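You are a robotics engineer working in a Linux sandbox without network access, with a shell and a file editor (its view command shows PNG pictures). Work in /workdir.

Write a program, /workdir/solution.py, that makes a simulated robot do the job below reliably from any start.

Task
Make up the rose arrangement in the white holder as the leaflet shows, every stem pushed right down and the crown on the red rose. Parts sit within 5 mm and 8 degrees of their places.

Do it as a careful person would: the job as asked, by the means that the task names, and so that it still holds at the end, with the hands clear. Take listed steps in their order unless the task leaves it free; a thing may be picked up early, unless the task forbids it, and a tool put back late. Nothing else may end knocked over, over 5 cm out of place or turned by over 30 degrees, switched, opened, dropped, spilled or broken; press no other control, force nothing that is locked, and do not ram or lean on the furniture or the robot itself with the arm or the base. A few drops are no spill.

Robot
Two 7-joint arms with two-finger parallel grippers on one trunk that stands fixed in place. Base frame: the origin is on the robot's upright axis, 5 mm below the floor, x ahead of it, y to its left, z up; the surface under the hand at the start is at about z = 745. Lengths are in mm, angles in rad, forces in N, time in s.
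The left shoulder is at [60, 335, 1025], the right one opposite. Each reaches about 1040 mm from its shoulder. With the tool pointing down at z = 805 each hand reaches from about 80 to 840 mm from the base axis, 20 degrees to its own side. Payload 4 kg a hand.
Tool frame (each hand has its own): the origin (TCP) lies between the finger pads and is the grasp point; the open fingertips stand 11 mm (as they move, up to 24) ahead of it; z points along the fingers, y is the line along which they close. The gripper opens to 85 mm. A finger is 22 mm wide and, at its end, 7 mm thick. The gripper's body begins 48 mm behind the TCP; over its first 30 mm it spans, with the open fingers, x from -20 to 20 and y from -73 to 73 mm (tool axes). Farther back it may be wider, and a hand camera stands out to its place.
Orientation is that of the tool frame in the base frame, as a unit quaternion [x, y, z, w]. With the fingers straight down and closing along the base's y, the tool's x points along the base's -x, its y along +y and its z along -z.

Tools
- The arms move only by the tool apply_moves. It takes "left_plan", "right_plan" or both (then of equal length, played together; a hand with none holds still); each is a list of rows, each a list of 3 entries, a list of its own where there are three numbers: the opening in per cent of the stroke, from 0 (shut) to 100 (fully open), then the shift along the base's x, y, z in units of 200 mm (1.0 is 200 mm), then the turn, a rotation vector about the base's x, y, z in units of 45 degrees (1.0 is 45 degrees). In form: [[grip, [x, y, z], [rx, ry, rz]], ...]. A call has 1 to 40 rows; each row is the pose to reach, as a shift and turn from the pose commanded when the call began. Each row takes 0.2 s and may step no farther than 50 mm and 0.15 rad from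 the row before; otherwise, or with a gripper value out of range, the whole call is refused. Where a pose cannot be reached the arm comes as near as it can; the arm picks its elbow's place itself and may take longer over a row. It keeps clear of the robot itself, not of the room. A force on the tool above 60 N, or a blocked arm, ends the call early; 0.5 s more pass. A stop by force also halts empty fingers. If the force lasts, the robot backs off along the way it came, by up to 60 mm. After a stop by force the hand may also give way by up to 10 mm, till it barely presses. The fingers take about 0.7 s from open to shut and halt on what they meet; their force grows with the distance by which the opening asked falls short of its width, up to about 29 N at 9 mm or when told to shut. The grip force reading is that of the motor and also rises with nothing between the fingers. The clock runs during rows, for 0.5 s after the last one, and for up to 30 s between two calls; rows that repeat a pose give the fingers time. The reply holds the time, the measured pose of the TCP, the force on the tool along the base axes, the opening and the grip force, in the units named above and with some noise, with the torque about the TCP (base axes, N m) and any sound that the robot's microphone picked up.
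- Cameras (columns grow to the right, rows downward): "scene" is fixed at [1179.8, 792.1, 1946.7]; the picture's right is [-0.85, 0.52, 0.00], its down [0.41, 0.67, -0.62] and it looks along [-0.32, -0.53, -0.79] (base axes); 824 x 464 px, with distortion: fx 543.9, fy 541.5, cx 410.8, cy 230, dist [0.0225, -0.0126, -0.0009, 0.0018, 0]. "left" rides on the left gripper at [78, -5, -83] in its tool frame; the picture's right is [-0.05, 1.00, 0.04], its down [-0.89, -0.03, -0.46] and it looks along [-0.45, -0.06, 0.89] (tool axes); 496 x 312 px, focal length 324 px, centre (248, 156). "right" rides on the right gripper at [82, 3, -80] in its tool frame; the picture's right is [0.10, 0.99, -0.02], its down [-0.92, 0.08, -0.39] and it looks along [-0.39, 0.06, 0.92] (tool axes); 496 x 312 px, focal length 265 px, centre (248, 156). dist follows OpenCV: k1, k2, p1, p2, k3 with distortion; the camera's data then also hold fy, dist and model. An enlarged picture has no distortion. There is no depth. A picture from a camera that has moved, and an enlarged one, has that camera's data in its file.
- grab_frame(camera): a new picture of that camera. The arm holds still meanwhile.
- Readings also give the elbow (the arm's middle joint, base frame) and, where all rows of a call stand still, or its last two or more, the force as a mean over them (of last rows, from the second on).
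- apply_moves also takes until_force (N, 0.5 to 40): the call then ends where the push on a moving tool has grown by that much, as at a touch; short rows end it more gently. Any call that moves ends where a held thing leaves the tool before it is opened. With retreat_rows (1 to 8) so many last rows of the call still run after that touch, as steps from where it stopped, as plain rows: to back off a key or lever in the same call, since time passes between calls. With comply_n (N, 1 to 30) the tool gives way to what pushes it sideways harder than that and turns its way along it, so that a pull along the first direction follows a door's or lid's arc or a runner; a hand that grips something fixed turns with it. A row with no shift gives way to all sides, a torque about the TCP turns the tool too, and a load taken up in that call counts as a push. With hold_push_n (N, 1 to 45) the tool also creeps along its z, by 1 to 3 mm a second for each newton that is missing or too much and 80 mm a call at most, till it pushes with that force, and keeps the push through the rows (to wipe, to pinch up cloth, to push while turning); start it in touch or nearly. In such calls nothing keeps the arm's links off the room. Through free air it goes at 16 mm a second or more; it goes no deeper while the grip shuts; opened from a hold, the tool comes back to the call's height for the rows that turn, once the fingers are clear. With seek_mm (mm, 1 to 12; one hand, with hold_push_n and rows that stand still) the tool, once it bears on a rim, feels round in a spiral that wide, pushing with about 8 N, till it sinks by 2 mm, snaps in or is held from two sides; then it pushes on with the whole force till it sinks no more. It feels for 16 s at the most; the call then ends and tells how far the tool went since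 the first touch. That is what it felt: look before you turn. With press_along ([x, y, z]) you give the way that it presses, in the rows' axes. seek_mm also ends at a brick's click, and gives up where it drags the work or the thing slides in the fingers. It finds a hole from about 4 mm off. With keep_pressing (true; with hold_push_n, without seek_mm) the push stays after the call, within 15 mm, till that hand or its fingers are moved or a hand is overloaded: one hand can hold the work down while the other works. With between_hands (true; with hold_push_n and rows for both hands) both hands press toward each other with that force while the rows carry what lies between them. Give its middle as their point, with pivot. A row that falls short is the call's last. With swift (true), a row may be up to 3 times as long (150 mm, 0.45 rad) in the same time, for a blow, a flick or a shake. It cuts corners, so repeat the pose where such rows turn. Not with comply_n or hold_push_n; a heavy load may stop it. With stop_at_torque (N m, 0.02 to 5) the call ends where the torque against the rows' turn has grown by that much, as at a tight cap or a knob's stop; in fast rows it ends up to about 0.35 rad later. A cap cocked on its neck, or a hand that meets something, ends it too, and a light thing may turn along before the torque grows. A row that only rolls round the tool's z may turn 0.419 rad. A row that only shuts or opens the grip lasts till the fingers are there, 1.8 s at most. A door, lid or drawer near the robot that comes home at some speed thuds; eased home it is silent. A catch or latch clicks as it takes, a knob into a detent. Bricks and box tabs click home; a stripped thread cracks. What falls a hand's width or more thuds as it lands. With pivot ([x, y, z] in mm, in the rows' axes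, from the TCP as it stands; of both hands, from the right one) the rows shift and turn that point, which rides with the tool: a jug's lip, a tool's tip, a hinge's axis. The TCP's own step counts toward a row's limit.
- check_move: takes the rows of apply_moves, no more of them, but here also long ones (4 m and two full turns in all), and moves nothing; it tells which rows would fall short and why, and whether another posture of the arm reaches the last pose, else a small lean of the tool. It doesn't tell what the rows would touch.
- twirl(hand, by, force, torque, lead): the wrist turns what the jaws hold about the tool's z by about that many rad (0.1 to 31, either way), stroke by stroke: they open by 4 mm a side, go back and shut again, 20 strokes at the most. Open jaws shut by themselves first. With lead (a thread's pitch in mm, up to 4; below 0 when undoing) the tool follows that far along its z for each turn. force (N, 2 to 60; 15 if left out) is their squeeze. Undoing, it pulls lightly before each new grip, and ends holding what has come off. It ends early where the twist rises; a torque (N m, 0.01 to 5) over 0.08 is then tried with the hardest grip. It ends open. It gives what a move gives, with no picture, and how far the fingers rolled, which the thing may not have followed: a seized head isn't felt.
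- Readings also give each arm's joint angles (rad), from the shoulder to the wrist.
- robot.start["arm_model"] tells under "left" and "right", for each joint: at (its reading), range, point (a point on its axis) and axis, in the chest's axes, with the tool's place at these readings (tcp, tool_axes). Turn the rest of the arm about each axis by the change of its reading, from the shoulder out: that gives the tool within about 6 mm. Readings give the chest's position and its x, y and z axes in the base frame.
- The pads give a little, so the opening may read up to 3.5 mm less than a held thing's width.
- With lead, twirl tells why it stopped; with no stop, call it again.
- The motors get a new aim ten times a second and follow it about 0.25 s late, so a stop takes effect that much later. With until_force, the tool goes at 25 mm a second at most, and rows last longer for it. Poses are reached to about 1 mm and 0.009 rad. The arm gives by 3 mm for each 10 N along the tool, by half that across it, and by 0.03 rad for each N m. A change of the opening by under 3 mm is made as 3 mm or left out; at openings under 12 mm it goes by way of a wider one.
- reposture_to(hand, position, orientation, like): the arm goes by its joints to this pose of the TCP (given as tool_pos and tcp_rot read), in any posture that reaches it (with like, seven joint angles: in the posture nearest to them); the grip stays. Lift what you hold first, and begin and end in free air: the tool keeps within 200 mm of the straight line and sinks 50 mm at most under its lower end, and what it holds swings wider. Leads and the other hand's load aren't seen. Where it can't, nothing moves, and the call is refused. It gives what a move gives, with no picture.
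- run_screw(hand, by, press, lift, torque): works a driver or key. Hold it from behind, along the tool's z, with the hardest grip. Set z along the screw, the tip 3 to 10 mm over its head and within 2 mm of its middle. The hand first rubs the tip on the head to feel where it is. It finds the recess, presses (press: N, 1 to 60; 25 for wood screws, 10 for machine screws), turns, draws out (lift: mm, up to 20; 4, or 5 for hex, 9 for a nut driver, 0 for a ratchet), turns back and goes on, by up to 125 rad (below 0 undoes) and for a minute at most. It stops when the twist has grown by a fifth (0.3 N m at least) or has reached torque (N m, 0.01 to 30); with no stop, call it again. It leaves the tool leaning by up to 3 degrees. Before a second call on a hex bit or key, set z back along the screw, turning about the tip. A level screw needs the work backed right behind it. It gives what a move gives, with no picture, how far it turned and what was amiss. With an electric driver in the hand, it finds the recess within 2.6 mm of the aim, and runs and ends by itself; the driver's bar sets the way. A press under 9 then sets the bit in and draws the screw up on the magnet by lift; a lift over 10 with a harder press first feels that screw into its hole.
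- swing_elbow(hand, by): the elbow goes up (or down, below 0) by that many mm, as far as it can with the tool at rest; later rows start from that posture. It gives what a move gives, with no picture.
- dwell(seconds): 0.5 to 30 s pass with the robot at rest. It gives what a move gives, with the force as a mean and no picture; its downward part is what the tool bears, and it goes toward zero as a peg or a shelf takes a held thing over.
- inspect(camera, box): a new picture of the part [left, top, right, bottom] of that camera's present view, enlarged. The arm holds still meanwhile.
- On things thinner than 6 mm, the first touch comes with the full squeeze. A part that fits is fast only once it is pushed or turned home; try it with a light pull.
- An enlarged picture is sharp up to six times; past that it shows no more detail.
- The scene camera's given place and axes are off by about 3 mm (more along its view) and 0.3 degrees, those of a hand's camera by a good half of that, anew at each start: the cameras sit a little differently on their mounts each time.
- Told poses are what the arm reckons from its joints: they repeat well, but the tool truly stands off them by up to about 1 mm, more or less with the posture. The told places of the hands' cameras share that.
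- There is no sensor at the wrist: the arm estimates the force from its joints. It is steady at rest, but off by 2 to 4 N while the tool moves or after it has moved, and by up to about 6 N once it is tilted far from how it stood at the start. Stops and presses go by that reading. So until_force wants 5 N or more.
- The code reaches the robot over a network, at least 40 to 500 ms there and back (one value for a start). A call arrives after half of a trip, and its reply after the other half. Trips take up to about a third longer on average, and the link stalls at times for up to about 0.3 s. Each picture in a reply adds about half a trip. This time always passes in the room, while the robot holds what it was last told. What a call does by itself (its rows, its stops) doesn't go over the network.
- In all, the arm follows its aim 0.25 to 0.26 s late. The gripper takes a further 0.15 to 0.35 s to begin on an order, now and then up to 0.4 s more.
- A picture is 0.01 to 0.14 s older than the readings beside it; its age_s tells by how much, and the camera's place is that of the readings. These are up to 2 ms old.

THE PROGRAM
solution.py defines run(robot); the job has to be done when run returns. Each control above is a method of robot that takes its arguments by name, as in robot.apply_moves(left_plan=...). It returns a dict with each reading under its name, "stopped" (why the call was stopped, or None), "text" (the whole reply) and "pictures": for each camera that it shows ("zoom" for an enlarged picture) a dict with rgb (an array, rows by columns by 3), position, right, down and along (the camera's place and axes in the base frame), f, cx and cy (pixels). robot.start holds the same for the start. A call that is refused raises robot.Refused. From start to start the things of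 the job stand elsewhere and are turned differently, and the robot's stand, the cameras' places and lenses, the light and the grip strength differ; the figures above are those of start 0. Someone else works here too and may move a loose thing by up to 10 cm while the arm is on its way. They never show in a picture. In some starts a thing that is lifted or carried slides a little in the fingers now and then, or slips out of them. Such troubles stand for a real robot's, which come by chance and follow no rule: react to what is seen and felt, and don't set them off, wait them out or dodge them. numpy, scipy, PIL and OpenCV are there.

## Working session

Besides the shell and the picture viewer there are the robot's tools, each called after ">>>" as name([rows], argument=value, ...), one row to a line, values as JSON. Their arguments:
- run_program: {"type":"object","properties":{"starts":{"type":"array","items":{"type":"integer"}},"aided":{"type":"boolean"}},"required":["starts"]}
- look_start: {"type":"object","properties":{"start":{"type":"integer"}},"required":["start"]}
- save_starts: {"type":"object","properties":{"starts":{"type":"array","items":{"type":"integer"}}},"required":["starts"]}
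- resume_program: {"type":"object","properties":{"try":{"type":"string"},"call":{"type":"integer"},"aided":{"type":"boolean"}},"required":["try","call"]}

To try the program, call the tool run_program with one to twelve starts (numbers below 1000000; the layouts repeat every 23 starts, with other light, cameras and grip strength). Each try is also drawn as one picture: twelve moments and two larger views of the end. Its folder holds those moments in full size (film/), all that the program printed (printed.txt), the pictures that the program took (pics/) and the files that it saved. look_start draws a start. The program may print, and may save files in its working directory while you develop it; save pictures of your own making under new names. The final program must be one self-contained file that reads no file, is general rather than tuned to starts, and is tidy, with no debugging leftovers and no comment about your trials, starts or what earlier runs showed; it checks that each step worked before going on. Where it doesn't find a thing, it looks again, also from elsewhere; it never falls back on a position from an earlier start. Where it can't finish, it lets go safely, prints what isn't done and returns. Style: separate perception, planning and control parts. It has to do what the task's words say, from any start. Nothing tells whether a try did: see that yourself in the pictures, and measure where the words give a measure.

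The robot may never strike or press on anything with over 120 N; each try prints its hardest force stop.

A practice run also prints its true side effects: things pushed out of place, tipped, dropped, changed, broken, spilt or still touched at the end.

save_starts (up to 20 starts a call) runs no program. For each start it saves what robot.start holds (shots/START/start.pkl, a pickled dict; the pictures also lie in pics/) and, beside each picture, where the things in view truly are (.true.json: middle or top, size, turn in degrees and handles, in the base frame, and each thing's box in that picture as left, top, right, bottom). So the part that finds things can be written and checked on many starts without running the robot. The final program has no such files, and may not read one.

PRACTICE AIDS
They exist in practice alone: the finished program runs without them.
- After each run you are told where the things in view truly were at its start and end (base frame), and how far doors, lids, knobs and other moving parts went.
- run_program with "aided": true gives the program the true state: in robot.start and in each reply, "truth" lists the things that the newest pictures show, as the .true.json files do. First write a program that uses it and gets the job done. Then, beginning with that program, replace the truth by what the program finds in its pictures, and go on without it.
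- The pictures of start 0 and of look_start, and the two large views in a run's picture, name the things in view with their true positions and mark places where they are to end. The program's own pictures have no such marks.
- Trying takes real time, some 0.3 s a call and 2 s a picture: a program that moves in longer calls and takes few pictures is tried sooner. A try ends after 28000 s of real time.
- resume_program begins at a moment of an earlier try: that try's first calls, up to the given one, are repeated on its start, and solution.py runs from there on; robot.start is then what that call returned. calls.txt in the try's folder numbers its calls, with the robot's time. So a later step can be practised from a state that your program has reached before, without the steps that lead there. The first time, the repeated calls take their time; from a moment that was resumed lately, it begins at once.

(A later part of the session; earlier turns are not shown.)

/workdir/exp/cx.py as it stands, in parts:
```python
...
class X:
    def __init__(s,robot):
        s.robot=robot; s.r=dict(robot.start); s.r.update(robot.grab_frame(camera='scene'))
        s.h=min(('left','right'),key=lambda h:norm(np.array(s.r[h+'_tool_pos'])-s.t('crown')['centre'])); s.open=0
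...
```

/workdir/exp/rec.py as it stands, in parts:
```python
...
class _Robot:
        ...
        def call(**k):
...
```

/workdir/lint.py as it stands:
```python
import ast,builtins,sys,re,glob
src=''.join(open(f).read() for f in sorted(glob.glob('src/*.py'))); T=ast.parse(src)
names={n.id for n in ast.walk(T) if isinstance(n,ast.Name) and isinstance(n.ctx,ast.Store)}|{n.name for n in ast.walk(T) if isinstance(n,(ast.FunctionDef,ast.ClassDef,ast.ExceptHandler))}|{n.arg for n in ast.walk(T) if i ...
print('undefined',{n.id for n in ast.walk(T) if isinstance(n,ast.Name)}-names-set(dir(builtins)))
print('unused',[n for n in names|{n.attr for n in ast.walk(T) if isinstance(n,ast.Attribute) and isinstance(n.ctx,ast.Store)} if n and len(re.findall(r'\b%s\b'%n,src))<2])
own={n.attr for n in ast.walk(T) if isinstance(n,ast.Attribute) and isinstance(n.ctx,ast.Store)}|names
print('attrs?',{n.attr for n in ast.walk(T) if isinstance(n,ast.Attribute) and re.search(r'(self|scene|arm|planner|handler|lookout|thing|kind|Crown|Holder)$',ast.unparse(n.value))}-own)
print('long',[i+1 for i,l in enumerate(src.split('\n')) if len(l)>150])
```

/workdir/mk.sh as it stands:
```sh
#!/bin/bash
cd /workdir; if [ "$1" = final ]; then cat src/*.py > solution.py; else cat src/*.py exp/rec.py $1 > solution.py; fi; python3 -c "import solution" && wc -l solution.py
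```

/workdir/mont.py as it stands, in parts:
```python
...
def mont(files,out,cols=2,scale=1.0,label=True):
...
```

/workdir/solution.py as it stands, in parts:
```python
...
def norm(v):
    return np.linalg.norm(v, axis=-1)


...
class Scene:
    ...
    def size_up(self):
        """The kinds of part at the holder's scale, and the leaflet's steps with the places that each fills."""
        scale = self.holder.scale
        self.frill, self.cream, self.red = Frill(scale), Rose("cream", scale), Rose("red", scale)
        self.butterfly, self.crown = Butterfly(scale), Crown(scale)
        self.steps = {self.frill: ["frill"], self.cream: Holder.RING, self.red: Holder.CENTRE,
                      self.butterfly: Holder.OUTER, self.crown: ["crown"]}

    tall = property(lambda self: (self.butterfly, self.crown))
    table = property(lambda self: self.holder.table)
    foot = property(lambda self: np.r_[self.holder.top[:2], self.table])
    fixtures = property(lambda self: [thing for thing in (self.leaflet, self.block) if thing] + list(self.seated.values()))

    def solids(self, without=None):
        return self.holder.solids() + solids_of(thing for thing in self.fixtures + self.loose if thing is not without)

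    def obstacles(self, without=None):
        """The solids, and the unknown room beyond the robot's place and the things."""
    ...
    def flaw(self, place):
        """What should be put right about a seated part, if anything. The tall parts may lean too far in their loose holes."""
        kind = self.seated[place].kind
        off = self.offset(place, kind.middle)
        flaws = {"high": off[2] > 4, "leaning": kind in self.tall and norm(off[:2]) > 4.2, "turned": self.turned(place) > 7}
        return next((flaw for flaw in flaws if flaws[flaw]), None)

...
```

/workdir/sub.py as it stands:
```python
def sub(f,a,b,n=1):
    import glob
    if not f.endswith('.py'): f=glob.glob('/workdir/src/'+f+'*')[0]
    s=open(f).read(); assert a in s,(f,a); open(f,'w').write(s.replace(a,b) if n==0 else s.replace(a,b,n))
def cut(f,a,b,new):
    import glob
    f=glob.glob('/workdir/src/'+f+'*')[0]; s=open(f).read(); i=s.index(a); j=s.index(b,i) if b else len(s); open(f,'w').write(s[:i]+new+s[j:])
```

```bash
cd /workdir && python3 - <<'E'
from sub import *
sub('20','''    tall = property(lambda self: (self.butterfly, self.crown))
''','''    tall = property(lambda self: {self.butterfly: 3.6, self.crown: 4.2})  # with how far aside their heads may be
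''')
sub('20','''kind in self.tall and norm(off[:2]) > 4.2''','''norm(off[:2]) > self.tall.get(kind, np.inf)''')
E
grep -n "\.tall" src/*.py | cut -c1-170; ./mk.sh final && python3 lint.py | head; cp solution.py solution_037.py; cp -r src src_bak9; grep -n -i "start\b\|trial\|debug\|pickle\|open(" solution.py | cut -c1-160 | head -20; cat m.py
```

```text
src/20_scene.py:116:        flaws = {"high": off[2] > 4, "leaning": norm(off[:2]) > self.tall.get(kind, np.inf), "turned": self.turned(place) > 7}
src/48_grasps.py:166:        shorts = [DROP * (kind in scene.tall)] + [12, 24] * bool(kind.stem)
src/64_lookout.py:161:            if thing.kind in scene.tall and (not scene.check_place(views, thing.kind, place) or scene.flaw(place)):
2477 solution.py
undefined set()
unused ['__matmul__', '__getitem__']
attrs? set()
long []
90:def turn_between(start, end):
92:    return Rotation.from_matrix(end @ np.swapaxes(start, -1, -2)).as_rotvec()
328:        yield (np.argwhere(labels[box] == number) + [box[0].start, box[1].start])[:, ::-1]
494:    start = np.r_[holder.top, holder.yaw, holder.scale, np.zeros(len(usual))]
495:    misfit(least_squares(misfit, start, loss="soft_l1", f_scale=3, x_scale="jac").x)
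968:    start = pose.point(0, 0, STEM_RADIUS) - 1.5 * outward
969:    run, contrast = covered(view.sample(start + np.arange(0.125, 8.5, 0.25)[None, :, None] * outward)[..., kind.tone], 0.25)
970:    end = start + (run[:, None] - sides[clear].mean()) * outward
1192:        before, trial = Pose(holder.top, turn(holder.yaw * UP)), copy.copy(holder)
1196:            every = [Sighting(view, trial, reach, swing, empty) for view in views if empty]
1206:            trial.top = holder.top + rim.pose.p - frill.pose.p
1210:            holder.top = fit(holder, views, upright(grid_around(trial.top, 4.5, 1.5)), [1, 1, 0], 0,
1211:                             penalty=lambda poses: 0.001 * norm(poses.p - trial.top) ** 2).pose.p
1385:    def _effort(self, start, end):
1386:        return norm((end - start) * self.LEVERS)
1388:    def _sweep(self, start, end):
1389:        return np.linspace(start, end, int(self._effort(start, end) / 15) + 3)
1391:    def route(self, start, end):
1393:        nodes, known = np.array([start, end]), {}
1401:            extra = np.linspace(start, end, 50) + spread * self.random.normal(size=(50, 7))
"""offsets from printed end positions: start | holder x y z yaw | frill xyz | cream z, 6 xy | red xyz | butterfly z, 3 x y yaw | crown xyz"""
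import sys,numpy as np
for l in sys.stdin:
    n,h,f,c,r,b,k=[np.array(x.split(),float) for x in l.split('|')]
    s=(k[2]-h[2]+b[0]-h[2]+r[2]-h[2])/(118.05+74.55+64.15); y=np.radians(h[3]); hd=lambda a:np.c_[np.cos(a),np.sin(a)]
    d=lambda p,R,A,z:np.hypot(np.linalg.norm(p[:2]-h[:2]-s*R*hd(y+np.radians(A)),axis=1),p[2]-h[2]-s*z)
    B=b[1:].reshape(3,3); A=np.array([90,210,330]); D=[d(np.r_[p[:2],b[0]],65.3,A,74.55) for p in B]
    print(int(n[0]),'frill %.1f'%d(f,0,[0],54.5)[0],'cream %.1f'%max(d(np.r_[p,c[0]],53,range(0,360,60),51.85).min() for p in c[1:].reshape(6,2)),'red %.1f'%d(r,0,[0],64.15)[0],
      'but',*['%.1f/%d'%(e.min(),(p[2]-h[3]-A[e.argmin()])%180-90) for e,p in zip(D,B)],'crown %.1f'%d(k,0,[0],118.05)[0])
```

>>> run_program(starts=[164,165,166,167,168,169,170,171,172,173,174,175])

```text
start 164: the program ran to its end; ended at 816 s after 467 calls; force stops 0; side effects: none; picture: runs/037_start164/film.png
truly, at the start (base frame, mm): flower holder middle [552.0, 387.0, 788.0], turned 3.0 degrees; pleated frill middle [611.0, 651.0, 770.0], turned 99.0 degrees; cream stem rose middle [394.0, 192.0, 788.0], turned 94.0 degrees; cream stem rose middle [385.0, 115.0, 788.0], turned 153.0 degrees; cream stem rose middle [463.0, 218.0, 788.0], turned 177.0 degrees; cream stem rose middle [456.0, 147.0, 788.0], turned -98.0 degrees; cream stem rose middle [522.0, 172.0, 788.0], turned -74.0 degrees; cream stem rose middle [761.0, 135.0, 759.0], turned -168.0 degrees; red stem rose middle [474.0, -10.0, 759.0], turned -58.0 degrees; butterfly pick middle [590.0, 204.0, 812.0], turned -97.0 degrees; butterfly pick middle [581.0, 133.0, 812.0], turned -97.0 degrees; butterfly pick middle [572.0, 63.0, 812.0], turned -97.0 degrees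; little crown middle [374.0, 365.0, 747.0], turned -136.0 degrees; stem block middle [478.0, 142.0, 756.0], turned -97.0 degrees
truly, at the end (base frame, mm): flower holder middle [553.0, 387.0, 788.0], turned 3.0 degrees; pleated frill middle [552.0, 387.0, 844.0], turned 101.0 degrees; cream stem rose middle [497.0, 384.0, 841.0], turned 128.0 degrees; cream stem rose middle [529.0, 337.0, 841.0], turned -167.0 degrees; cream stem rose middle [521.0, 433.0, 841.0], turned -152.0 degrees; cream stem rose middle [607.0, 391.0, 841.0], turned -71.0 degrees; cream stem rose middle [583.0, 340.0, 841.0], turned -34.0 degrees; cream stem rose middle [578.0, 435.0, 841.0], turned -163.0 degrees; red stem rose middle [551.0, 388.0, 854.0], turned 12.0 degrees; butterfly pick middle [614.0, 356.0, 865.0], turned -115.0 degrees; butterfly pick middle [548.0, 456.0, 865.0], turned -177.0 degrees; butterfly pick middle [496.0, 348.0, 865.0], turned -56.0 degrees; little crown middle [549.0, 388.0, 910.0], turned -71.0 degrees
The arrangement is complete.

start 165: the program ran to its end; ended at 839 s after 500 calls; force stops 0; side effects: none; picture: runs/037_start165/film.png
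truly, at the start (base frame, mm): flower holder middle [418.0, 486.0, 786.0], turned 127.0 degrees; pleated frill middle [466.0, 734.0, 769.0], turned 101.0 degrees; cream stem rose middle [250.0, 394.0, 759.0], turned -5.0 degrees; cream stem rose middle [238.0, 137.0, 759.0], turned -50.0 degrees; cream stem rose middle [396.0, 295.0, 759.0], turned -100.0 degrees; cream stem rose middle [384.0, 154.0, 786.0], turned -148.0 degrees; cream stem rose middle [451.0, 183.0, 786.0], turned -42.0 degrees; cream stem rose middle [439.0, 114.0, 786.0], turned 32.0 degrees; red stem rose middle [378.0, 84.0, 798.0], turned -89.0 degrees; butterfly pick middle [506.0, 209.0, 808.0], turned -97.0 degrees; butterfly pick middle [498.0, 142.0, 808.0], turned -97.0 degrees; butterfly pick middle [491.0, 75.0, 808.0], turned -97.0 degrees; little crown middle [274.0, 645.0, 747.0], turned -133.0 degrees; stem block middle [406.0, 153.0, 755.0], turned -97.0 degrees; rose arrangement leaflet middle [751.0, 542.0, 876.0], turned -95.0 degrees
truly, at the end (base frame, mm): flower holder middle [418.0, 485.0, 786.0], turned 128.0 degrees; pleated frill middle [418.0, 486.0, 839.0], turned 111.0 degrees; cream stem rose middle [469.0, 493.0, 837.0], turned -177.0 degrees; cream stem rose middle [437.0, 534.0, 837.0], turned -132.0 degrees; cream stem rose middle [450.0, 443.0, 837.0], turned 126.0 degrees; cream stem rose middle [368.0, 479.0, 837.0], turned -84.0 degrees; cream stem rose middle [398.0, 438.0, 837.0], turned 12.0 degrees; cream stem rose middle [386.0, 527.0, 837.0], turned 87.0 degrees; red stem rose middle [420.0, 487.0, 849.0], turned -74.0 degrees; butterfly pick middle [478.0, 460.0, 859.0], turned -112.0 degrees; butterfly pick middle [368.0, 447.0, 859.0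], turned -52.0 degrees; butterfly pick middle [410.0, 549.0, 859.0], turned 8.0 degrees; little crown middle [420.0, 488.0, 902.0], turned 157.0 degrees
The arrangement is complete.

start 166: the program ran to its end; ended at 927 s after 572 calls; force stops 0; side effects: none; picture: runs/037_start166/film.png
truly, at the start (base frame, mm): flower holder middle [526.0, 107.0, 794.0], turned -93.0 degrees; pleated frill middle [447.0, 352.0, 778.0], turned 8.0 degrees; cream stem rose middle [343.0, 54.0, 767.0], turned -98.0 degrees; cream stem rose middle [423.0, -167.0, 767.0], turned -14.0 degrees; cream stem rose middle [556.0, -77.0, 795.0], turned -135.0 degrees; cream stem rose middle [549.0, -143.0, 795.0], turned -135.0 degrees; cream stem rose middle [615.0, -116.0, 795.0], turned -165.0 degrees; cream stem rose middle [608.0, -185.0, 795.0], turned 21.0 degrees; red stem rose middle [542.0, -211.0, 807.0], turned -57.0 degrees; butterfly pick middle [675.0, -96.0, 817.0], turned -96.0 degrees; butterfly pick middle [662.0, -156.0, 817.0], turned -96.0 degrees; butterfly pick middle [661.0, -228.0, 817.0], turned -96.0 degrees; little crown middle [364.0, 193.0, 756.0], turned 33.0 degrees; stem block middle [573.0, -147.0, 764.0], turned -96.0 degrees; rose arrangement leaflet middle [836.0, 173.0, 869.0], turned -74.0 degrees
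truly, at the end (base frame, mm): flower holder middle [526.0, 107.0, 794.0], turned -93.0 degrees; pleated frill middle [525.0, 108.0, 847.0], turned 58.0 degrees; cream stem rose middle [528.0, 158.0, 845.0], turned -168.0 degrees; cream stem rose middle [568.0, 78.0, 845.0], turned 171.0 degrees; cream stem rose middle [479.0, 84.0, 845.0], turned -51.0 degrees; cream stem rose middle [525.0, 55.0, 845.0], turned -112.0 degrees; cream stem rose middle [483.0, 136.0, 845.0], turned -62.0 degrees; cream stem rose middle [572.0, 131.0, 845.0], turned -166.0 degrees; red stem rose middle [527.0, 104.0, 857.0], turned -35.0 degrees; butterfly pick middle [491.0, 52.0, 867.0], turned -34.0 degrees; butterfly pick middle [589.0, 103.0, 867.0], turned 86.0 degrees; butterfly pick middle [498.0, 163.0, 867.0], turned 27.0 degrees; little crown middle [527.0, 103.0, 909.0], turned -30.0 degrees
Setback: the fingers didn't get to the cream rose.
The arrangement is complete.

start 167: the program ran to its end; ended at 808 s after 486 calls; force stops 0; side effects: none; picture: runs/037_start167/film.png
truly, at the start (base frame, mm): flower holder middle [688.0, 222.0, 795.0], turned -63.0 degrees; pleated frill middle [818.0, 506.0, 779.0], turned -34.0 degrees; cream stem rose middle [369.0, 100.0, 768.0], turned -26.0 degrees; cream stem rose middle [319.0, -18.0, 768.0], turned -163.0 degrees; cream stem rose middle [575.0, 98.0, 796.0], turned 159.0 degrees; cream stem rose middle [533.0, 45.0, 796.0], turned -165.0 degrees; cream stem rose middle [604.0, 33.0, 796.0], turned -66.0 degrees; cream stem rose middle [561.0, -22.0, 796.0], turned -70.0 degrees; red stem rose middle [477.0, -115.0, 768.0], turned -108.0 degrees; butterfly pick middle [667.0,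 30.0, 818.0], turned -126.0 degrees; butterfly pick middle [634.0, -23.0, 819.0], turned -126.0 degrees; butterfly pick middle [593.0, -78.0, 819.0], turned -126.0 degrees; little crown middle [536.0, 317.0, 756.0], turned 76.0 degrees
truly, at the end (base frame, mm): flower holder middle [687.0, 223.0, 795.0], turned -62.0 degrees; pleated frill middle [685.0, 221.0, 849.0], turned -63.0 degrees; cream stem rose middle [739.0, 221.0, 847.0], turned 122.0 degrees; cream stem rose middle [714.0, 267.0, 847.0], turned 149.0 degrees; cream stem rose middle [663.0, 269.0, 847.0], turned 174.0 degrees; cream stem rose middle [634.0, 226.0, 847.0], turned -160.0 degrees; cream stem rose middle [660.0, 178.0, 847.0], turned -51.0 degrees; cream stem rose middle [713.0, 175.0, 847.0], turned -167.0 degrees; red stem rose middle [689.0, 225.0, 859.0], turned 151.0 degrees; butterfly pick middle [632.0, 256.0, 869.0], turned -125.0 degrees; butterfly pick middle [745.0, 254.0, 869.0], turned 119.0 degrees; butterfly pick middle [685.0, 158.0, 869.0], turned -2.0 degrees; little crown middle [689.0, 225.0, 912.0], turned 42.0 degrees
Setback: there is no way to take a cream rose.
The arrangement is complete.

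start 168: the program ran to its end; ended at 1120 s after 612 calls; force stops 0; side effects: none; picture: runs/037_start168/film.png
truly, at the start (base frame, mm): flower holder middle [684.0, 145.0, 789.0], turned -18.0 degrees; pleated frill middle [862.0, 364.0, 771.0], turned -144.0 degrees; cream stem rose middle [703.0, 13.0, 753.0], turned -103.0 degrees; cream stem rose middle [348.0, -49.0, 760.0], turned 25.0 degrees; cream stem rose middle [799.0, -23.0, 759.0], turned 92.0 degrees; cream stem rose middle [530.0, -94.0, 789.0], turned -153.0 degrees; cream stem rose middle [605.0, -111.0, 789.0], turned -78.0 degrees; cream stem rose middle [555.0, -164.0, 789.0], turned -29.0 degrees; red stem rose middle [458.0, -159.0, 780.0], turned -94.0 degrees; butterfly pick middle [669.0, -131.0, 813.0], turned -133.0 degrees; butterfly pick middle [621.0, -183.0, 813.0], turned -133.0 degrees; butterfly pick middle [572.0, -235.0, 813.0], turned -133.0 degrees; little crown middle [577.0, 300.0, 748.0], turned -33.0 degrees; stem block middle [548.0, -109.0, 757.0], turned -133.0 degrees
truly, at the end (base frame, mm): flower holder middle [682.0, 145.0, 789.0], turned -18.0 degrees; pleated frill middle [681.0, 145.0, 845.0], turned -155.0 degrees; cream stem rose middle [735.0, 126.0, 842.0], turned -136.0 degrees; cream stem rose middle [694.0, 89.0, 842.0], turned -19.0 degrees; cream stem rose middle [723.0, 183.0, 842.0], turned 137.0 degrees; cream stem rose middle [630.0, 160.0, 842.0], turned -139.0 degrees; cream stem rose middle [641.0, 107.0, 842.0], turned -64.0 degrees; cream stem rose middle [672.0, 200.0, 842.0], turned -16.0 degrees; red stem rose middle [683.0, 142.0, 855.0], turned -73.0 degrees; butterfly pick middle [727.0, 93.0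, 866.0], turned -139.0 degrees; butterfly pick middle [613.0, 129.0, 866.0], turned -80.0 degrees; butterfly pick middle [704.0, 208.0, 866.0], turned -19.0 degrees; little crown middle [683.0, 141.0, 911.0], turned 18.0 degrees
The arrangement is complete.

start 169: the program ran to its end; ended at 1109 s after 536 calls; force stops 0; side effects: none; picture: runs/037_start169/film.png
truly, at the start (base frame, mm): flower holder middle [558.0, 434.0, 794.0], turned 11.0 degrees; pleated frill middle [650.0, 688.0, 777.0], turned 5.0 degrees; cream stem rose middle [327.0, 267.0, 765.0], turned -142.0 degrees; cream stem rose middle [290.0, 137.0, 765.0], turned 131.0 degrees; cream stem rose middle [507.0, 347.0, 759.0], turned 62.0 degrees; cream stem rose middle [424.0, 149.0, 794.0], turned 155.0 degrees; cream stem rose middle [552.0, 166.0, 795.0], turned -26.0 degrees; cream stem rose middle [562.0, 96.0, 794.0], turned 43.0 degrees; red stem rose middle [502.0, 44.0, 807.0], turned -84.0 degrees; butterfly pick middle [608.0, 204.0, 819.0], turned -81.0 degrees; butterfly pick middle [610.0, 138.0, 818.0], turned -81.0 degrees; butterfly pick middle [630.0, 62.0, 819.0], turned -81.0 degrees; little crown middle [340.0, 552.0, 753.0], turned -135.0 degrees
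truly, at the end (base frame, mm): flower holder middle [557.0, 436.0, 794.0], turned 12.0 degrees; pleated frill middle [555.0, 436.0, 851.0], turned 19.0 degrees; cream stem rose middle [518.0, 476.0, 848.0], turned 30.0 degrees; cream stem rose middle [575.0, 490.0, 848.0], turned -167.0 degrees; cream stem rose middle [541.0, 381.0, 848.0], turned -14.0 degrees; cream stem rose middle [503.0, 422.0, 848.0], turned -172.0 degrees; cream stem rose middle [610.0, 448.0, 848.0], turned 17.0 degrees; cream stem rose middle [595.0, 395.0, 848.0], turned 98.0 degrees; red stem rose middle [555.0, 437.0, 861.0], turned 11.0 degrees; butterfly pick middle [506.0, 389.0, 872.0], turned -48.0 degrees; butterfly pick middle [543.0, 503.0, 872.0], turned -169.0 degrees; butterfly pick middle [622.0, 416.0, 872.0], turned -108.0 degrees; little crown middle [555.0, 436.0, 918.0], turned -63.0 degrees
The arrangement is complete.

start 170: the program ran to its end; ended at 1380 s after 653 calls; force stops 0; side effects: none; picture: runs/037_start170/film.png
truly, at the start (base frame, mm): flower holder middle [712.0, 61.0, 787.0], turned -115.0 degrees; pleated frill middle [906.0, 256.0, 770.0], turned -153.0 degrees; cream stem rose middle [532.0, 8.0, 774.0], turned 7.0 degrees; cream stem rose middle [412.0, -183.0, 787.0], turned 96.0 degrees; cream stem rose middle [578.0, -21.0, 758.0], turned -70.0 degrees; cream stem rose middle [483.0, -198.0, 787.0], turned 179.0 degrees; cream stem rose middle [652.0, -124.0, 752.0], turned 47.0 degrees; cream stem rose middle [509.0, -266.0, 787.0], turned 0.0 degrees; red stem rose middle [438.0, -257.0, 800.0], turned -123.0 degrees; butterfly pick middle [627.0, -225.0, 811.0], turned -131.0 degrees; butterfly pick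 middle [581.0, -279.0, 811.0], turned -131.0 degrees; butterfly pick middle [536.0, -332.0, 811.0], turned -131.0 degrees; little crown middle [727.0, 292.0, 746.0], turned -101.0 degrees; stem block middle [502.0, -214.0, 755.0], turned -131.0 degrees; rose arrangement leaflet middle [852.0, -202.0, 866.0], turned -135.0 degrees
truly, at the end (base frame, mm): flower holder middle [712.0, 61.0, 787.0], turned -115.0 degrees; pleated frill middle [711.0, 61.0, 843.0], turned -173.0 degrees; cream stem rose middle [766.0, 64.0, 840.0], turned 128.0 degrees; cream stem rose middle [689.0, 10.0, 840.0], turned 150.0 degrees; cream stem rose middle [734.0, 110.0, 840.0], turned -72.0 degrees; cream stem rose middle [742.0, 16.0, 840.0], turned -126.0 degrees; cream stem rose middle [656.0, 56.0, 840.0], turned 41.0 degrees; cream stem rose middle [681.0, 106.0, 840.0], turned -64.0 degrees; red stem rose middle [714.0, 59.0, 853.0], turned -36.0 degrees; butterfly pick middle [656.0, 23.0, 863.0], turned -55.0 degrees; butterfly pick middle [707.0, 129.0, 863.0], turned -175.0 degrees; butterfly pick middle [772.0, 33.0, 863.0], turned -116.0 degrees; little crown middle [714.0, 57.0, 908.0], turned 4.0 degrees
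The arrangement is complete.

start 171: the program ran to its end; ended at 3891 s after 1691 calls; force stops 0; side effects: none; picture: runs/037_start171/film.png
truly, at the start (base frame, mm): flower holder middle [548.0, 424.0, 790.0], turned 18.0 degrees; pleated frill middle [653.0, 684.0, 773.0], turned -33.0 degrees; cream stem rose middle [381.0, 213.0, 791.0], turned 79.0 degrees; cream stem rose middle [324.0, 29.0, 762.0], turned 72.0 degrees; cream stem rose middle [454.0, 238.0, 791.0], turned 173.0 degrees; cream stem rose middle [442.0, 162.0, 791.0], turned -102.0 degrees; cream stem rose middle [510.0, 187.0, 791.0], turned -46.0 degrees; cream stem rose middle [519.0, -6.0, 762.0], turned 71.0 degrees; red stem rose middle [458.0, 55.0, 800.0], turned -47.0 degrees; butterfly pick middle [575.0, 217.0, 815.0], turned -100.0 degrees; butterfly pick middle [562.0, 146.0, 815.0], turned -101.0 degrees; butterfly pick middle [549.0, 77.0, 815.0], turned -101.0 degrees; little crown middle [349.0, 397.0, 749.0], turned -162.0 degrees; stem block middle [464.0, 160.0, 758.0], turned -101.0 degrees
truly, at the end (base frame, mm): flower holder middle [558.0, 432.0, 790.0], turned 35.0 degrees; pleated frill middle [560.0, 433.0, 847.0], turned -9.0 degrees; cream stem rose middle [508.0, 456.0, 844.0], turned 154.0 degrees; cream stem rose middle [554.0, 489.0, 844.0], turned -153.0 degrees; cream stem rose middle [564.0, 378.0, 844.0], turned -161.0 degrees; cream stem rose middle [605.0, 463.0, 844.0], turned -99.0 degrees; cream stem rose middle [607.0, 407.0, 844.0], turned 29.0 degrees; cream stem rose middle [511.0, 402.0, 844.0], turned 110.0 degrees; red stem rose middle [557.0, 430.0, 856.0], turned 26.0 degrees; butterfly pick middle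 [568.0, 505.0, 882.0], turned 14.0 degrees; butterfly pick middle [522.0, 370.0, 868.0], turned 128.0 degrees; butterfly pick middle [631.0, 432.0, 868.0], turned 106.0 degrees; little crown middle [349.0, 397.0, 749.0], turned -162.0 degrees
Setback: the butterfly isn't seen in its place.
Setback: no butterfly is to be seen.
Setback: there is no way to take a butterfly.
Setback: no butterfly is to be seen.
Setback: no butterfly is to be seen.
Setback: no butterfly is to be seen.
Setback: no butterfly is to be seen.
Setback: the butterfly isn't seen in its place.
Setback: the butterfly isn't seen where it was.
Setback: the butterfly isn't seen in its place.
Setback: the butterfly isn't seen where it was.
Setback: the fingers didn't get to the butterfly.
Setback: no butterfly is to be seen.
Setback: the butterfly isn't seen in its place.
Setback: no butterfly is to be seen.
Setback: the butterfly isn't seen where it was.
Setback: no butterfly is to be seen.
Setback: the grasp on the butterfly failed.
Setback: no butterfly is to be seen.
Setback: no butterfly is to be seen.
Setback: no butterfly is to be seen.
Setback: the butterfly isn't seen in its place.
Setback: the butterfly isn't seen where it was.
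Setback: there is no way to take a butterfly.
Setback: no butterfly is to be seen.
Not done: 2 x butterfly not placed; 1 x crown not placed; a frill isn't seen to sit true.

start 172: the program ran to its end; ended at 1112 s after 540 calls; force stops 0; side effects: none; picture: runs/037_start172/film.png
truly, at the start (base frame, mm): flower holder middle [676.0, -108.0, 800.0], turned -42.0 degrees; pleated frill middle [903.0, 125.0, 783.0], turned 55.0 degrees; cream stem rose middle [400.0, -132.0, 772.0], turned 134.0 degrees; cream stem rose middle [296.0, -232.0, 772.0], turned 56.0 degrees; cream stem rose middle [571.0, -216.0, 800.0], turned 131.0 degrees; cream stem rose middle [515.0, -261.0, 800.0], turned -174.0 degrees; cream stem rose middle [582.0, -285.0, 800.0], turned -67.0 degrees; cream stem rose middle [383.0, -363.0, 772.0], turned 60.0 degrees; red stem rose middle [459.0, -304.0, 813.0], turned -135.0 degrees; butterfly pick middle [648.0, -314.0, 824.0], turned -143.0 degrees; butterfly pick middle [589.0, -350.0, 824.0], turned -143.0 degrees; butterfly pick middle [535.0, -391.0, 824.0], turned -143.0 degrees; little crown middle [726.0, 159.0, 760.0], turned -22.0 degrees; stem block middle [530.0, -277.0, 769.0], turned -143.0 degrees
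truly, at the end (base frame, mm): flower holder middle [676.0, -108.0, 800.0], turned -42.0 degrees; pleated frill middle [675.0, -109.0, 855.0], turned 24.0 degrees; cream stem rose middle [727.0, -91.0, 852.0], turned 80.0 degrees; cream stem rose middle [686.0, -57.0, 852.0], turned 67.0 degrees; cream stem rose middle [637.0, -73.0, 852.0], turned -178.0 degrees; cream stem rose middle [625.0, -125.0, 852.0], turned 117.0 degrees; cream stem rose middle [665.0, -160.0, 852.0], turned -26.0 degrees; cream stem rose middle [715.0, -144.0, 852.0], turned 132.0 degrees; red stem rose middle [676.0, -106.0, 864.0], turned -100.0 degrees; butterfly pick middle [611.0, -95.0, 875.0], turned -103.0 degrees; butterfly pick middle [722.0, -59.0, 875.0], turned 139.0 degrees; butterfly pick middle [697.0, -172.0, 875.0], turned -161.0 degrees; little crown middle [676.0, -105.0, 919.0], turned -11.0 degrees
Setback: the crown isn't seen where it was.
The arrangement is complete.

start 173: the program ran to its end; ended at 1238 s after 692 calls; force stops 0; side effects: none; picture: runs/037_start173/film.png
truly, at the start (base frame, mm): flower holder middle [552.0, 478.0, 788.0], turned 92.0 degrees; pleated frill middle [652.0, 712.0, 772.0], turned -149.0 degrees; cream stem rose middle [446.0, 443.0, 755.0], turned 23.0 degrees; cream stem rose middle [315.0, 190.0, 761.0], turned -178.0 degrees; cream stem rose middle [502.0, 361.0, 760.0], turned -101.0 degrees; cream stem rose middle [488.0, 198.0, 789.0], turned -134.0 degrees; cream stem rose middle [554.0, 229.0, 789.0], turned -40.0 degrees; cream stem rose middle [570.0, 96.0, 780.0], turned 93.0 degrees; red stem rose middle [385.0, 69.0, 761.0], turned 66.0 degrees; butterfly pick middle [613.0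, 251.0, 812.0], turned -95.0 degrees; butterfly pick middle [601.0, 189.0, 811.0], turned -95.0 degrees; butterfly pick middle [605.0, 128.0, 812.0], turned -95.0 degrees; little crown middle [435.0, 631.0, 749.0], turned -27.0 degrees; stem block middle [510.0, 197.0, 758.0], turned -95.0 degrees
truly, at the end (base frame, mm): flower holder middle [552.0, 478.0, 788.0], turned 92.0 degrees; pleated frill middle [553.0, 477.0, 842.0], turned -141.0 degrees; cream stem rose middle [599.0, 453.0, 839.0], turned -125.0 degrees; cream stem rose middle [506.0, 503.0, 839.0], turned 168.0 degrees; cream stem rose middle [507.0, 450.0, 839.0], turned 86.0 degrees; cream stem rose middle [555.0, 425.0, 839.0], turned -98.0 degrees; cream stem rose middle [598.0, 505.0, 839.0], turned 56.0 degrees; cream stem rose middle [550.0, 530.0, 839.0], turned 147.0 degrees; red stem rose middle [550.0, 478.0, 852.0], turned -179.0 degrees; butterfly pick middle [588.0, 423.0, 862.0], turned -148.0 degrees; butterfly pick middle [487.0, 477.0, 862.0], turned -87.0 degrees; butterfly pick middle [584.0, 534.0, 862.0], turned -30.0 degrees; little crown middle [550.0, 479.0, 905.0], turned 32.0 degrees
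Setback: the grasp on the crown failed.
The arrangement is complete.

start 174: the program ran to its end; ended at 930 s after 550 calls; force stops 0; side effects: none; picture: runs/037_start174/film.png
truly, at the start (base frame, mm): flower holder middle [456.0, 513.0, 793.0], turned 79.0 degrees; pleated frill middle [384.0, 818.0, 776.0], turned -169.0 degrees; cream stem rose middle [378.0, 270.0, 794.0], turned 93.0 degrees; cream stem rose middle [259.0, 137.0, 765.0], turned 18.0 degrees; cream stem rose middle [442.0, 308.0, 794.0], turned 143.0 degrees; cream stem rose middle [443.0, 235.0, 794.0], turned -126.0 degrees; cream stem rose middle [508.0, 277.0, 794.0], turned -42.0 degrees; cream stem rose middle [510.0, 204.0, 794.0], turned -5.0 degrees; red stem rose middle [382.0, 81.0, 765.0], turned 89.0 degrees; butterfly pick middle [559.0, 313.0, 817.0], turned -87.0 degrees; butterfly pick middle [567.0, 249.0, 818.0], turned -86.0 degrees; butterfly pick middle [572.0, 179.0, 818.0], turned -86.0 degrees; little crown middle [308.0, 445.0, 753.0], turned 41.0 degrees; stem block middle [467.0, 237.0, 762.0], turned -87.0 degrees
truly, at the end (base frame, mm): flower holder middle [454.0, 513.0, 793.0], turned 79.0 degrees; pleated frill middle [454.0, 511.0, 849.0], turned -171.0 degrees; cream stem rose middle [443.0, 461.0, 846.0], turned 140.0 degrees; cream stem rose middle [507.0, 530.0, 846.0], turned 38.0 degrees; cream stem rose middle [466.0, 565.0, 846.0], turned 180.0 degrees; cream stem rose middle [494.0, 477.0, 846.0], turned -59.0 degrees; cream stem rose middle [413.0, 549.0, 846.0], turned 34.0 degrees; cream stem rose middle [401.0, 495.0, 846.0], turned 81.0 degrees; red stem rose middle [453.0, 514.0, 859.0], turned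 -153.0 degrees; butterfly pick middle [388.0, 524.0, 870.0], turned -101.0 degrees; butterfly pick middle [499.0, 562.0, 870.0], turned -40.0 degrees; butterfly pick middle [476.0, 451.0, 870.0], turned 19.0 degrees; little crown middle [452.0, 513.0, 915.0], turned 139.0 degrees
The arrangement is complete.

start 175: the program ran to its end; ended at 1196 s after 583 calls; force stops 0; side effects: none; picture: runs/037_start175/film.png
truly, at the start (base frame, mm): flower holder middle [455.0, 521.0, 793.0], turned 77.0 degrees; pleated frill middle [433.0, 817.0, 776.0], turned 63.0 degrees; cream stem rose middle [406.0, 320.0, 794.0], turned 87.0 degrees; cream stem rose middle [274.0, 208.0, 765.0], turned 17.0 degrees; cream stem rose middle [535.0, 397.0, 780.0], turned 95.0 degrees; cream stem rose middle [456.0, 262.0, 794.0], turned -165.0 degrees; cream stem rose middle [646.0, 362.0, 780.0], turned -176.0 degrees; cream stem rose middle [507.0, 210.0, 794.0], turned -6.0 degrees; red stem rose middle [435.0, 192.0, 806.0], turned -100.0 degrees; butterfly pick middle [592.0, 299.0, 817.0], turned -108.0 degrees; butterfly pick middle [570.0, 232.0, 817.0], turned -108.0 degrees; butterfly pick middle [550.0, 166.0, 817.0], turned -108.0 degrees; little crown middle [285.0, 572.0, 753.0], turned -52.0 degrees; stem block middle [478.0, 257.0, 761.0], turned -108.0 degrees
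truly, at the end (base frame, mm): flower holder middle [515.0, 547.0, 793.0], turned 77.0 degrees; pleated frill middle [514.0, 547.0, 849.0], turned 61.0 degrees; cream stem rose middle [503.0, 493.0, 846.0], turned 102.0 degrees; cream stem rose middle [566.0, 563.0, 846.0], turned 88.0 degrees; cream stem rose middle [528.0, 599.0, 846.0], turned 165.0 degrees; cream stem rose middle [554.0, 509.0, 846.0], turned -135.0 degrees; cream stem rose middle [463.0, 531.0, 846.0], turned -144.0 degrees; cream stem rose middle [476.0, 583.0, 846.0], turned 30.0 degrees; red stem rose middle [513.0, 548.0, 859.0], turned 36.0 degrees; butterfly pick middle [449.0, 561.0, 869.0], turned -101.0 degrees; butterfly pick middle [562.0, 596.0, 869.0], turned -42.0 degrees; butterfly pick middle [535.0, 484.0, 869.0], turned 15.0 degrees; little crown middle [513.0, 548.0, 914.0], turned -118.0 degrees
Setback: the butterfly has slipped out of the left hand.
The arrangement is complete.
```

```bash
cd /workdir && python3 m.py <<'E'
164|553 387 788 3|552 387 844|841 497 384 529 337 521 433 607 391 583 340 578 435|551 388 854|865 614 356 -115 548 456 -177 496 348 -56|549 388 910
165|418 485 786 128|418 486 839|837 469 493 437 534 450 443 368 479 398 438 386 527|420 487 849|859 478 460 -112 368 447 -52 410 549 8|420 488 902
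166|526 107 794 -93|525 108 847|845 528 158 568 78 479 84 525 55 483 136 572 131|527 104 857|867 491 52 -34 589 103 86 498 163 27|527 103 909
167|687 223 795 -62|685 221 849|847 739 221 714 267 663 269 634 226 660 178 713 175|689 225 859|869 632 256 -125 745 254 119 685 158 -2|689 225 912
168|682 145 789 -18|681 145 845|842 735 126 694 89 723 183 630 160 641 107 672 200|683 142 855|866 727 93 -139 613 129 -80 704 208 -19|683 141 911
169|557 436 794 12|555 436 851|848 518 476 575 490 541 381 503 422 610 448 595 395|555 437 861|872 506 389 -48 543 503 -169 622 416 -108|555 436 918
170|712 61 787 -115|711 61 843|840 766 64 689 10 734 110 742 16 656 56 681 106|714 59 853|863 656 23 -55 707 129 -175 772 33 -116|714 57 908
172|676 -108 800 -42|675 -109 855|852 727 -91 686 -57 637 -73 625 -125 665 -160 715 -144|676 -106 864|875 611 -95 -103 722 -59 139 697 -172 -161|676 -105 919
173|552 478 788 92|553 477 842|839 599 453 506 503 507 450 555 425 598 505 550 530|550 478 852|862 588 423 -148 487 477 -87 584 534 -30|550 479 905
174|454 513 793 79|454 511 849|846 443 461 507 530 466 565 494 477 413 549 401 495|453 514 859|870 388 524 -101 499 562 -40 476 451 19|452 513 915
175|515 547 793 77|514 547 849|846 503 493 566 563 528 599 554 509 463 531 476 583|513 548 859|869 449 561 -101 562 596 -42 535 484 15|513 548 914
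E
ls runs/037_start171 runs/037_start171/pics | head -20; ls runs/037_start171/pics | wc -l; sed -n 1,5p runs/037_start171/calls.txt | cut -c1-250
```

```text
164 frill 1.0 cream 2.3 red 2.2 but 1.0/2 2.2/0 2.3/1 crown 4.1
165 frill 1.1 cream 2.0 red 2.8 but 1.2/0 1.6/0 1.1/0 crown 3.6
166 frill 1.4 cream 1.8 red 3.2 but 1.5/-1 1.0/-1 1.3/0 crown 4.1
167 frill 2.8 cream 2.1 red 2.8 but 1.4/-3 0.9/1 0.3/0 crown 2.8
168 frill 1.0 cream 2.6 red 3.2 but 1.9/-1 3.7/-2 1.6/-1 crown 4.1
169 frill 2.0 cream 2.5 red 2.2 but 1.2/0 0.3/-1 1.1/0 crown 2.0
170 frill 1.0 cream 1.9 red 2.8 but 1.3/0 1.6/0 0.8/-1 crown 4.5
172 frill 1.4 cream 1.5 red 2.1 but 1.0/-1 2.1/1 1.8/1 crown 3.0
173 frill 1.4 cream 1.7 red 2.0 but 1.6/0 1.3/1 2.0/-2 crown 2.2
174 frill 2.0 cream 2.4 red 1.4 but 1.9/0 2.0/1 1.7/0 crown 2.0
175 frill 1.0 cream 1.2 red 2.3 but 1.4/2 1.4/1 1.1/-2 crown 2.2
runs/037_start171:
calls.txt
film
film.png
pics
printed.txt
solution.py

runs/037_start171/pics:
000_left.json
000_left.png
000_right.json
000_right.png
000_scene.json
000_scene.png
011_right.json
011_right.png
012_zoom.json
012_zoom.png
016_right.json
1214
1 4.8 s reposture_to
2 9.5 s reposture_to
3 11.5 s apply_moves
4 12.7 s apply_moves
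5 17.0 s reposture_to
```

View /workdir/runs/037_start171/film.png

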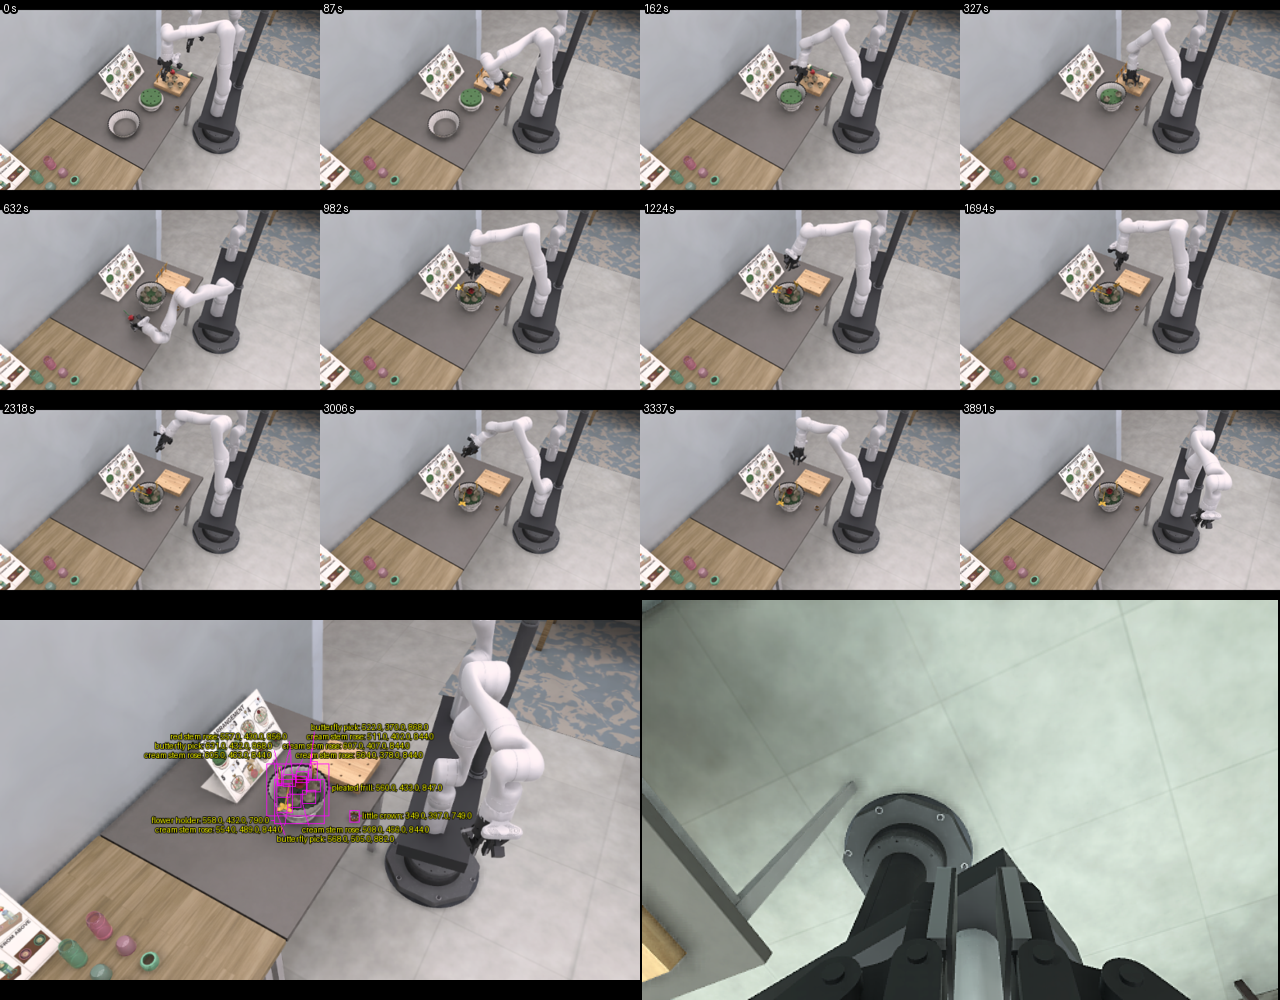

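```bash
cd /workdir && awk '$2>690 && $2<1010' runs/037_start171/calls.txt | awk '{printf "%s:%s:%s ", $1,int($2),substr($4,1,3)}' | fold -w 220 | head -14; cat pics.sh; cat mont.py | head -20
```

```text
393:690:app 394:692:app 395:694:app 396:696:rep 397:696:ins 398:696:ins 399:699:rep 400:699:che 401:702:app 402:702:gra 403:702:ins 404:704:app 405:705:app 406:705:che 407:711:app 408:712:app 409:713:app 410:716:app 411:
718:rep 412:718:ins 413:718:ins 414:721:rep 415:721:ins 416:721:ins 417:724:rep 418:724:ins 419:724:ins 420:726:rep 421:727:ins 422:727:ins 423:730:rep 424:734:rep 425:734:ins 426:738:rep 427:741:rep 428:741:gra 429:745:
rep 430:745:gra 431:748:rep 432:748:gra 433:750:rep 434:750:gra 435:754:rep 436:754:gra 437:758:rep 438:758:gra 439:776:rep 440:776:gra 441:779:rep 442:779:gra 443:783:rep 444:783:gra 445:798:rep 446:798:ins 447:798:ins 
448:800:rep 449:800:ins 450:800:ins 451:802:rep 452:802:ins 453:803:ins 454:805:app 455:808:rep 456:811:rep 457:811:ins 458:812:app 459:813:che 460:815:app 461:817:app 462:819:app 463:821:app 464:822:app 465:824:rep 466:
824:ins 467:824:ins 468:826:rep 469:827:rep 470:828:che 471:830:app 472:830:gra 473:830:ins 474:832:app 475:833:app 476:833:che 477:839:app 478:840:app 479:842:app 480:844:app 481:846:rep 482:846:ins 483:846:ins 484:848:
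app 485:851:rep 486:851:ins 487:853:app 488:853:che 489:855:app 490:857:app 491:859:app 492:861:app 493:862:app 494:865:rep 495:865:ins 496:865:ins 497:867:rep 498:869:rep 499:869:che 500:871:app 501:871:gra 502:872:ins 
503:873:app 504:874:app 505:874:che 506:880:app 507:881:app 508:883:app 509:885:app 510:888:rep 511:888:ins 512:889:ins 513:892:rep 514:892:ins 515:892:ins 516:894:app 517:899:rep 518:899:ins 519:900:app 520:901:che 521:
903:app 522:905:app 523:905:che 524:907:app 525:908:app 526:910:app 527:912:app 528:913:app 529:916:rep 530:917:ins 531:917:ins 532:918:rep 533:918:ins 534:919:ins 535:922:rep 536:926:rep 537:926:ins 538:930:rep 539:934:
rep 540:934:gra 541:936:rep 542:937:gra 543:941:rep 544:941:gra 545:943:rep 546:943:gra 547:948:rep 548:952:rep 549:952:gra 550:955:rep 551:955:gra 552:981:rep 553:981:ins 554:981:ins 555:985:rep 556:988:rep 557:988:ins 
558:992:rep 559:996:rep 560:996:gra 561:1000:rep 562:1000:gra 563:1003:rep 564:1003:gra 565:1005:rep 566:1005:gra 567:1008:rep 568:1008:gra #!/bin/bash
# montage of last run's pictures: a = hand cameras, b = scene
D=${1:-$(ls -d runs/*|tail -1)}
python3 - <<P
import glob,cv2
from mont import mont
F=[f for f in sorted(glob.glob('$D/pics/*.png')) if '/000_' not in f]
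a=[f for f in F if cv2.imread(f).shape[1]==496]; b=[f for f in F if f not in a]
if a: mont(a[:24],'viz/a.png',4,1)
if b: mont(b[:9],'viz/b.png',3,.75)
P
import sys,cv2,numpy as np
def mont(files,out,cols=2,scale=1.0,label=True):
    ims=[cv2.imread(f) if isinstance(f,str) else f for f in files]
    ims=[cv2.resize(i,None,fx=scale,fy=scale,interpolation=cv2.INTER_AREA if scale<1 else cv2.INTER_CUBIC) for i in ims]
    h=max(i.shape[0] for i in ims); w=max(i.shape[1] for i in ims)
    rows=(len(ims)+cols-1)//cols
    M=np.zeros((rows*h,cols*w,3),np.uint8)
    for k,i in enumerate(ims):
        if label and isinstance(files[k],str): cv2.putText(i,files[k].split('/')[-1][:-4],(4,14),0,0.45,(0,0,255),1)
        M[k//cols*h:k//cols*h+i.shape[0],k%cols*w:k%cols*w+i.shape[1]]=i
    cv2.imwrite(out,M)
if __name__=='__main__':
    mont(sys.argv[4:],sys.argv[1],int(sys.argv[2]),float(sys.argv[3]))
```

```bash
cd /workdir && cat > pv.py <<'E'
"""pv.py RUN_START call.. : saved pictures of a run by call number"""
import sys,glob,cv2
from mont import mont
d='runs/'+sys.argv[1].replace('_','_start')+'/pics/'; ims=[]
for c in sys.argv[2:]:
    for f in sorted(glob.glob(d+'%03d_*.png'%int(c))):
        im=cv2.imread(f); k=min(480/im.shape[1],340/im.shape[0]); im=cv2.resize(im,None,fx=k,fy=k,interpolation=cv2.INTER_AREA)
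        cv2.putText(im,f.split('/')[-1][:-4],(4,16),0,0.55,(0,0,255),1,cv2.LINE_AA); ims.append(im)
mont(ims,'viz/a.png',3,1)
E
python3 pv.py 037_171 397 398 402 403 412 413 415 418 421
```

```text
(no output)
```

View /workdir/viz/a.png

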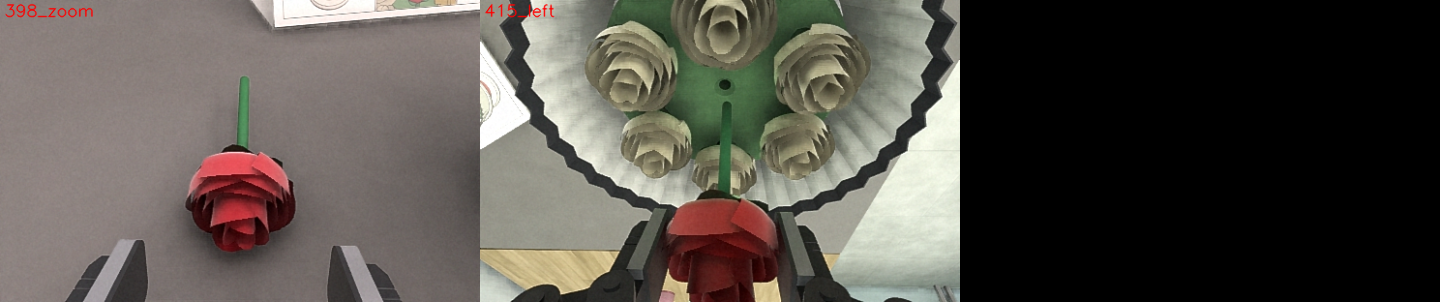

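```bash
cd /workdir && cat > pv.py <<'E'
"""pv.py RUN_START call.. : saved pictures of a run by call number"""
import sys,glob,cv2
from mont import mont
d='runs/'+sys.argv[1].replace('_','_start'); ims=[]
C=[int(l.split()[0]) for l in open(d+'/calls.txt') if 'inspect' in l or 'grab_frame' in l]
F=sorted((f for f in glob.glob(d+'/pics/*.png') if '/000_' not in f),key=lambda f:int(f.split('/')[-1].split('_')[0])); print(len(C),len(F))
for c in sys.argv[2:]:
    f=F[C.index(int(c))]; im=cv2.imread(f); k=min(480/im.shape[1],340/im.shape[0]); im=cv2.resize(im,None,fx=k,fy=k,interpolation=cv2.INTER_AREA)
    cv2.putText(im,c+' '+f.split('/')[-1][:-4],(4,16),0,0.55,(0,0,255),1,cv2.LINE_AA); ims.append(im)
mont(ims,'viz/a.png',3,1)
E
python3 pv.py 037_171 397 398 402 403 412 413 415 418 421
```

```text
604 604
```

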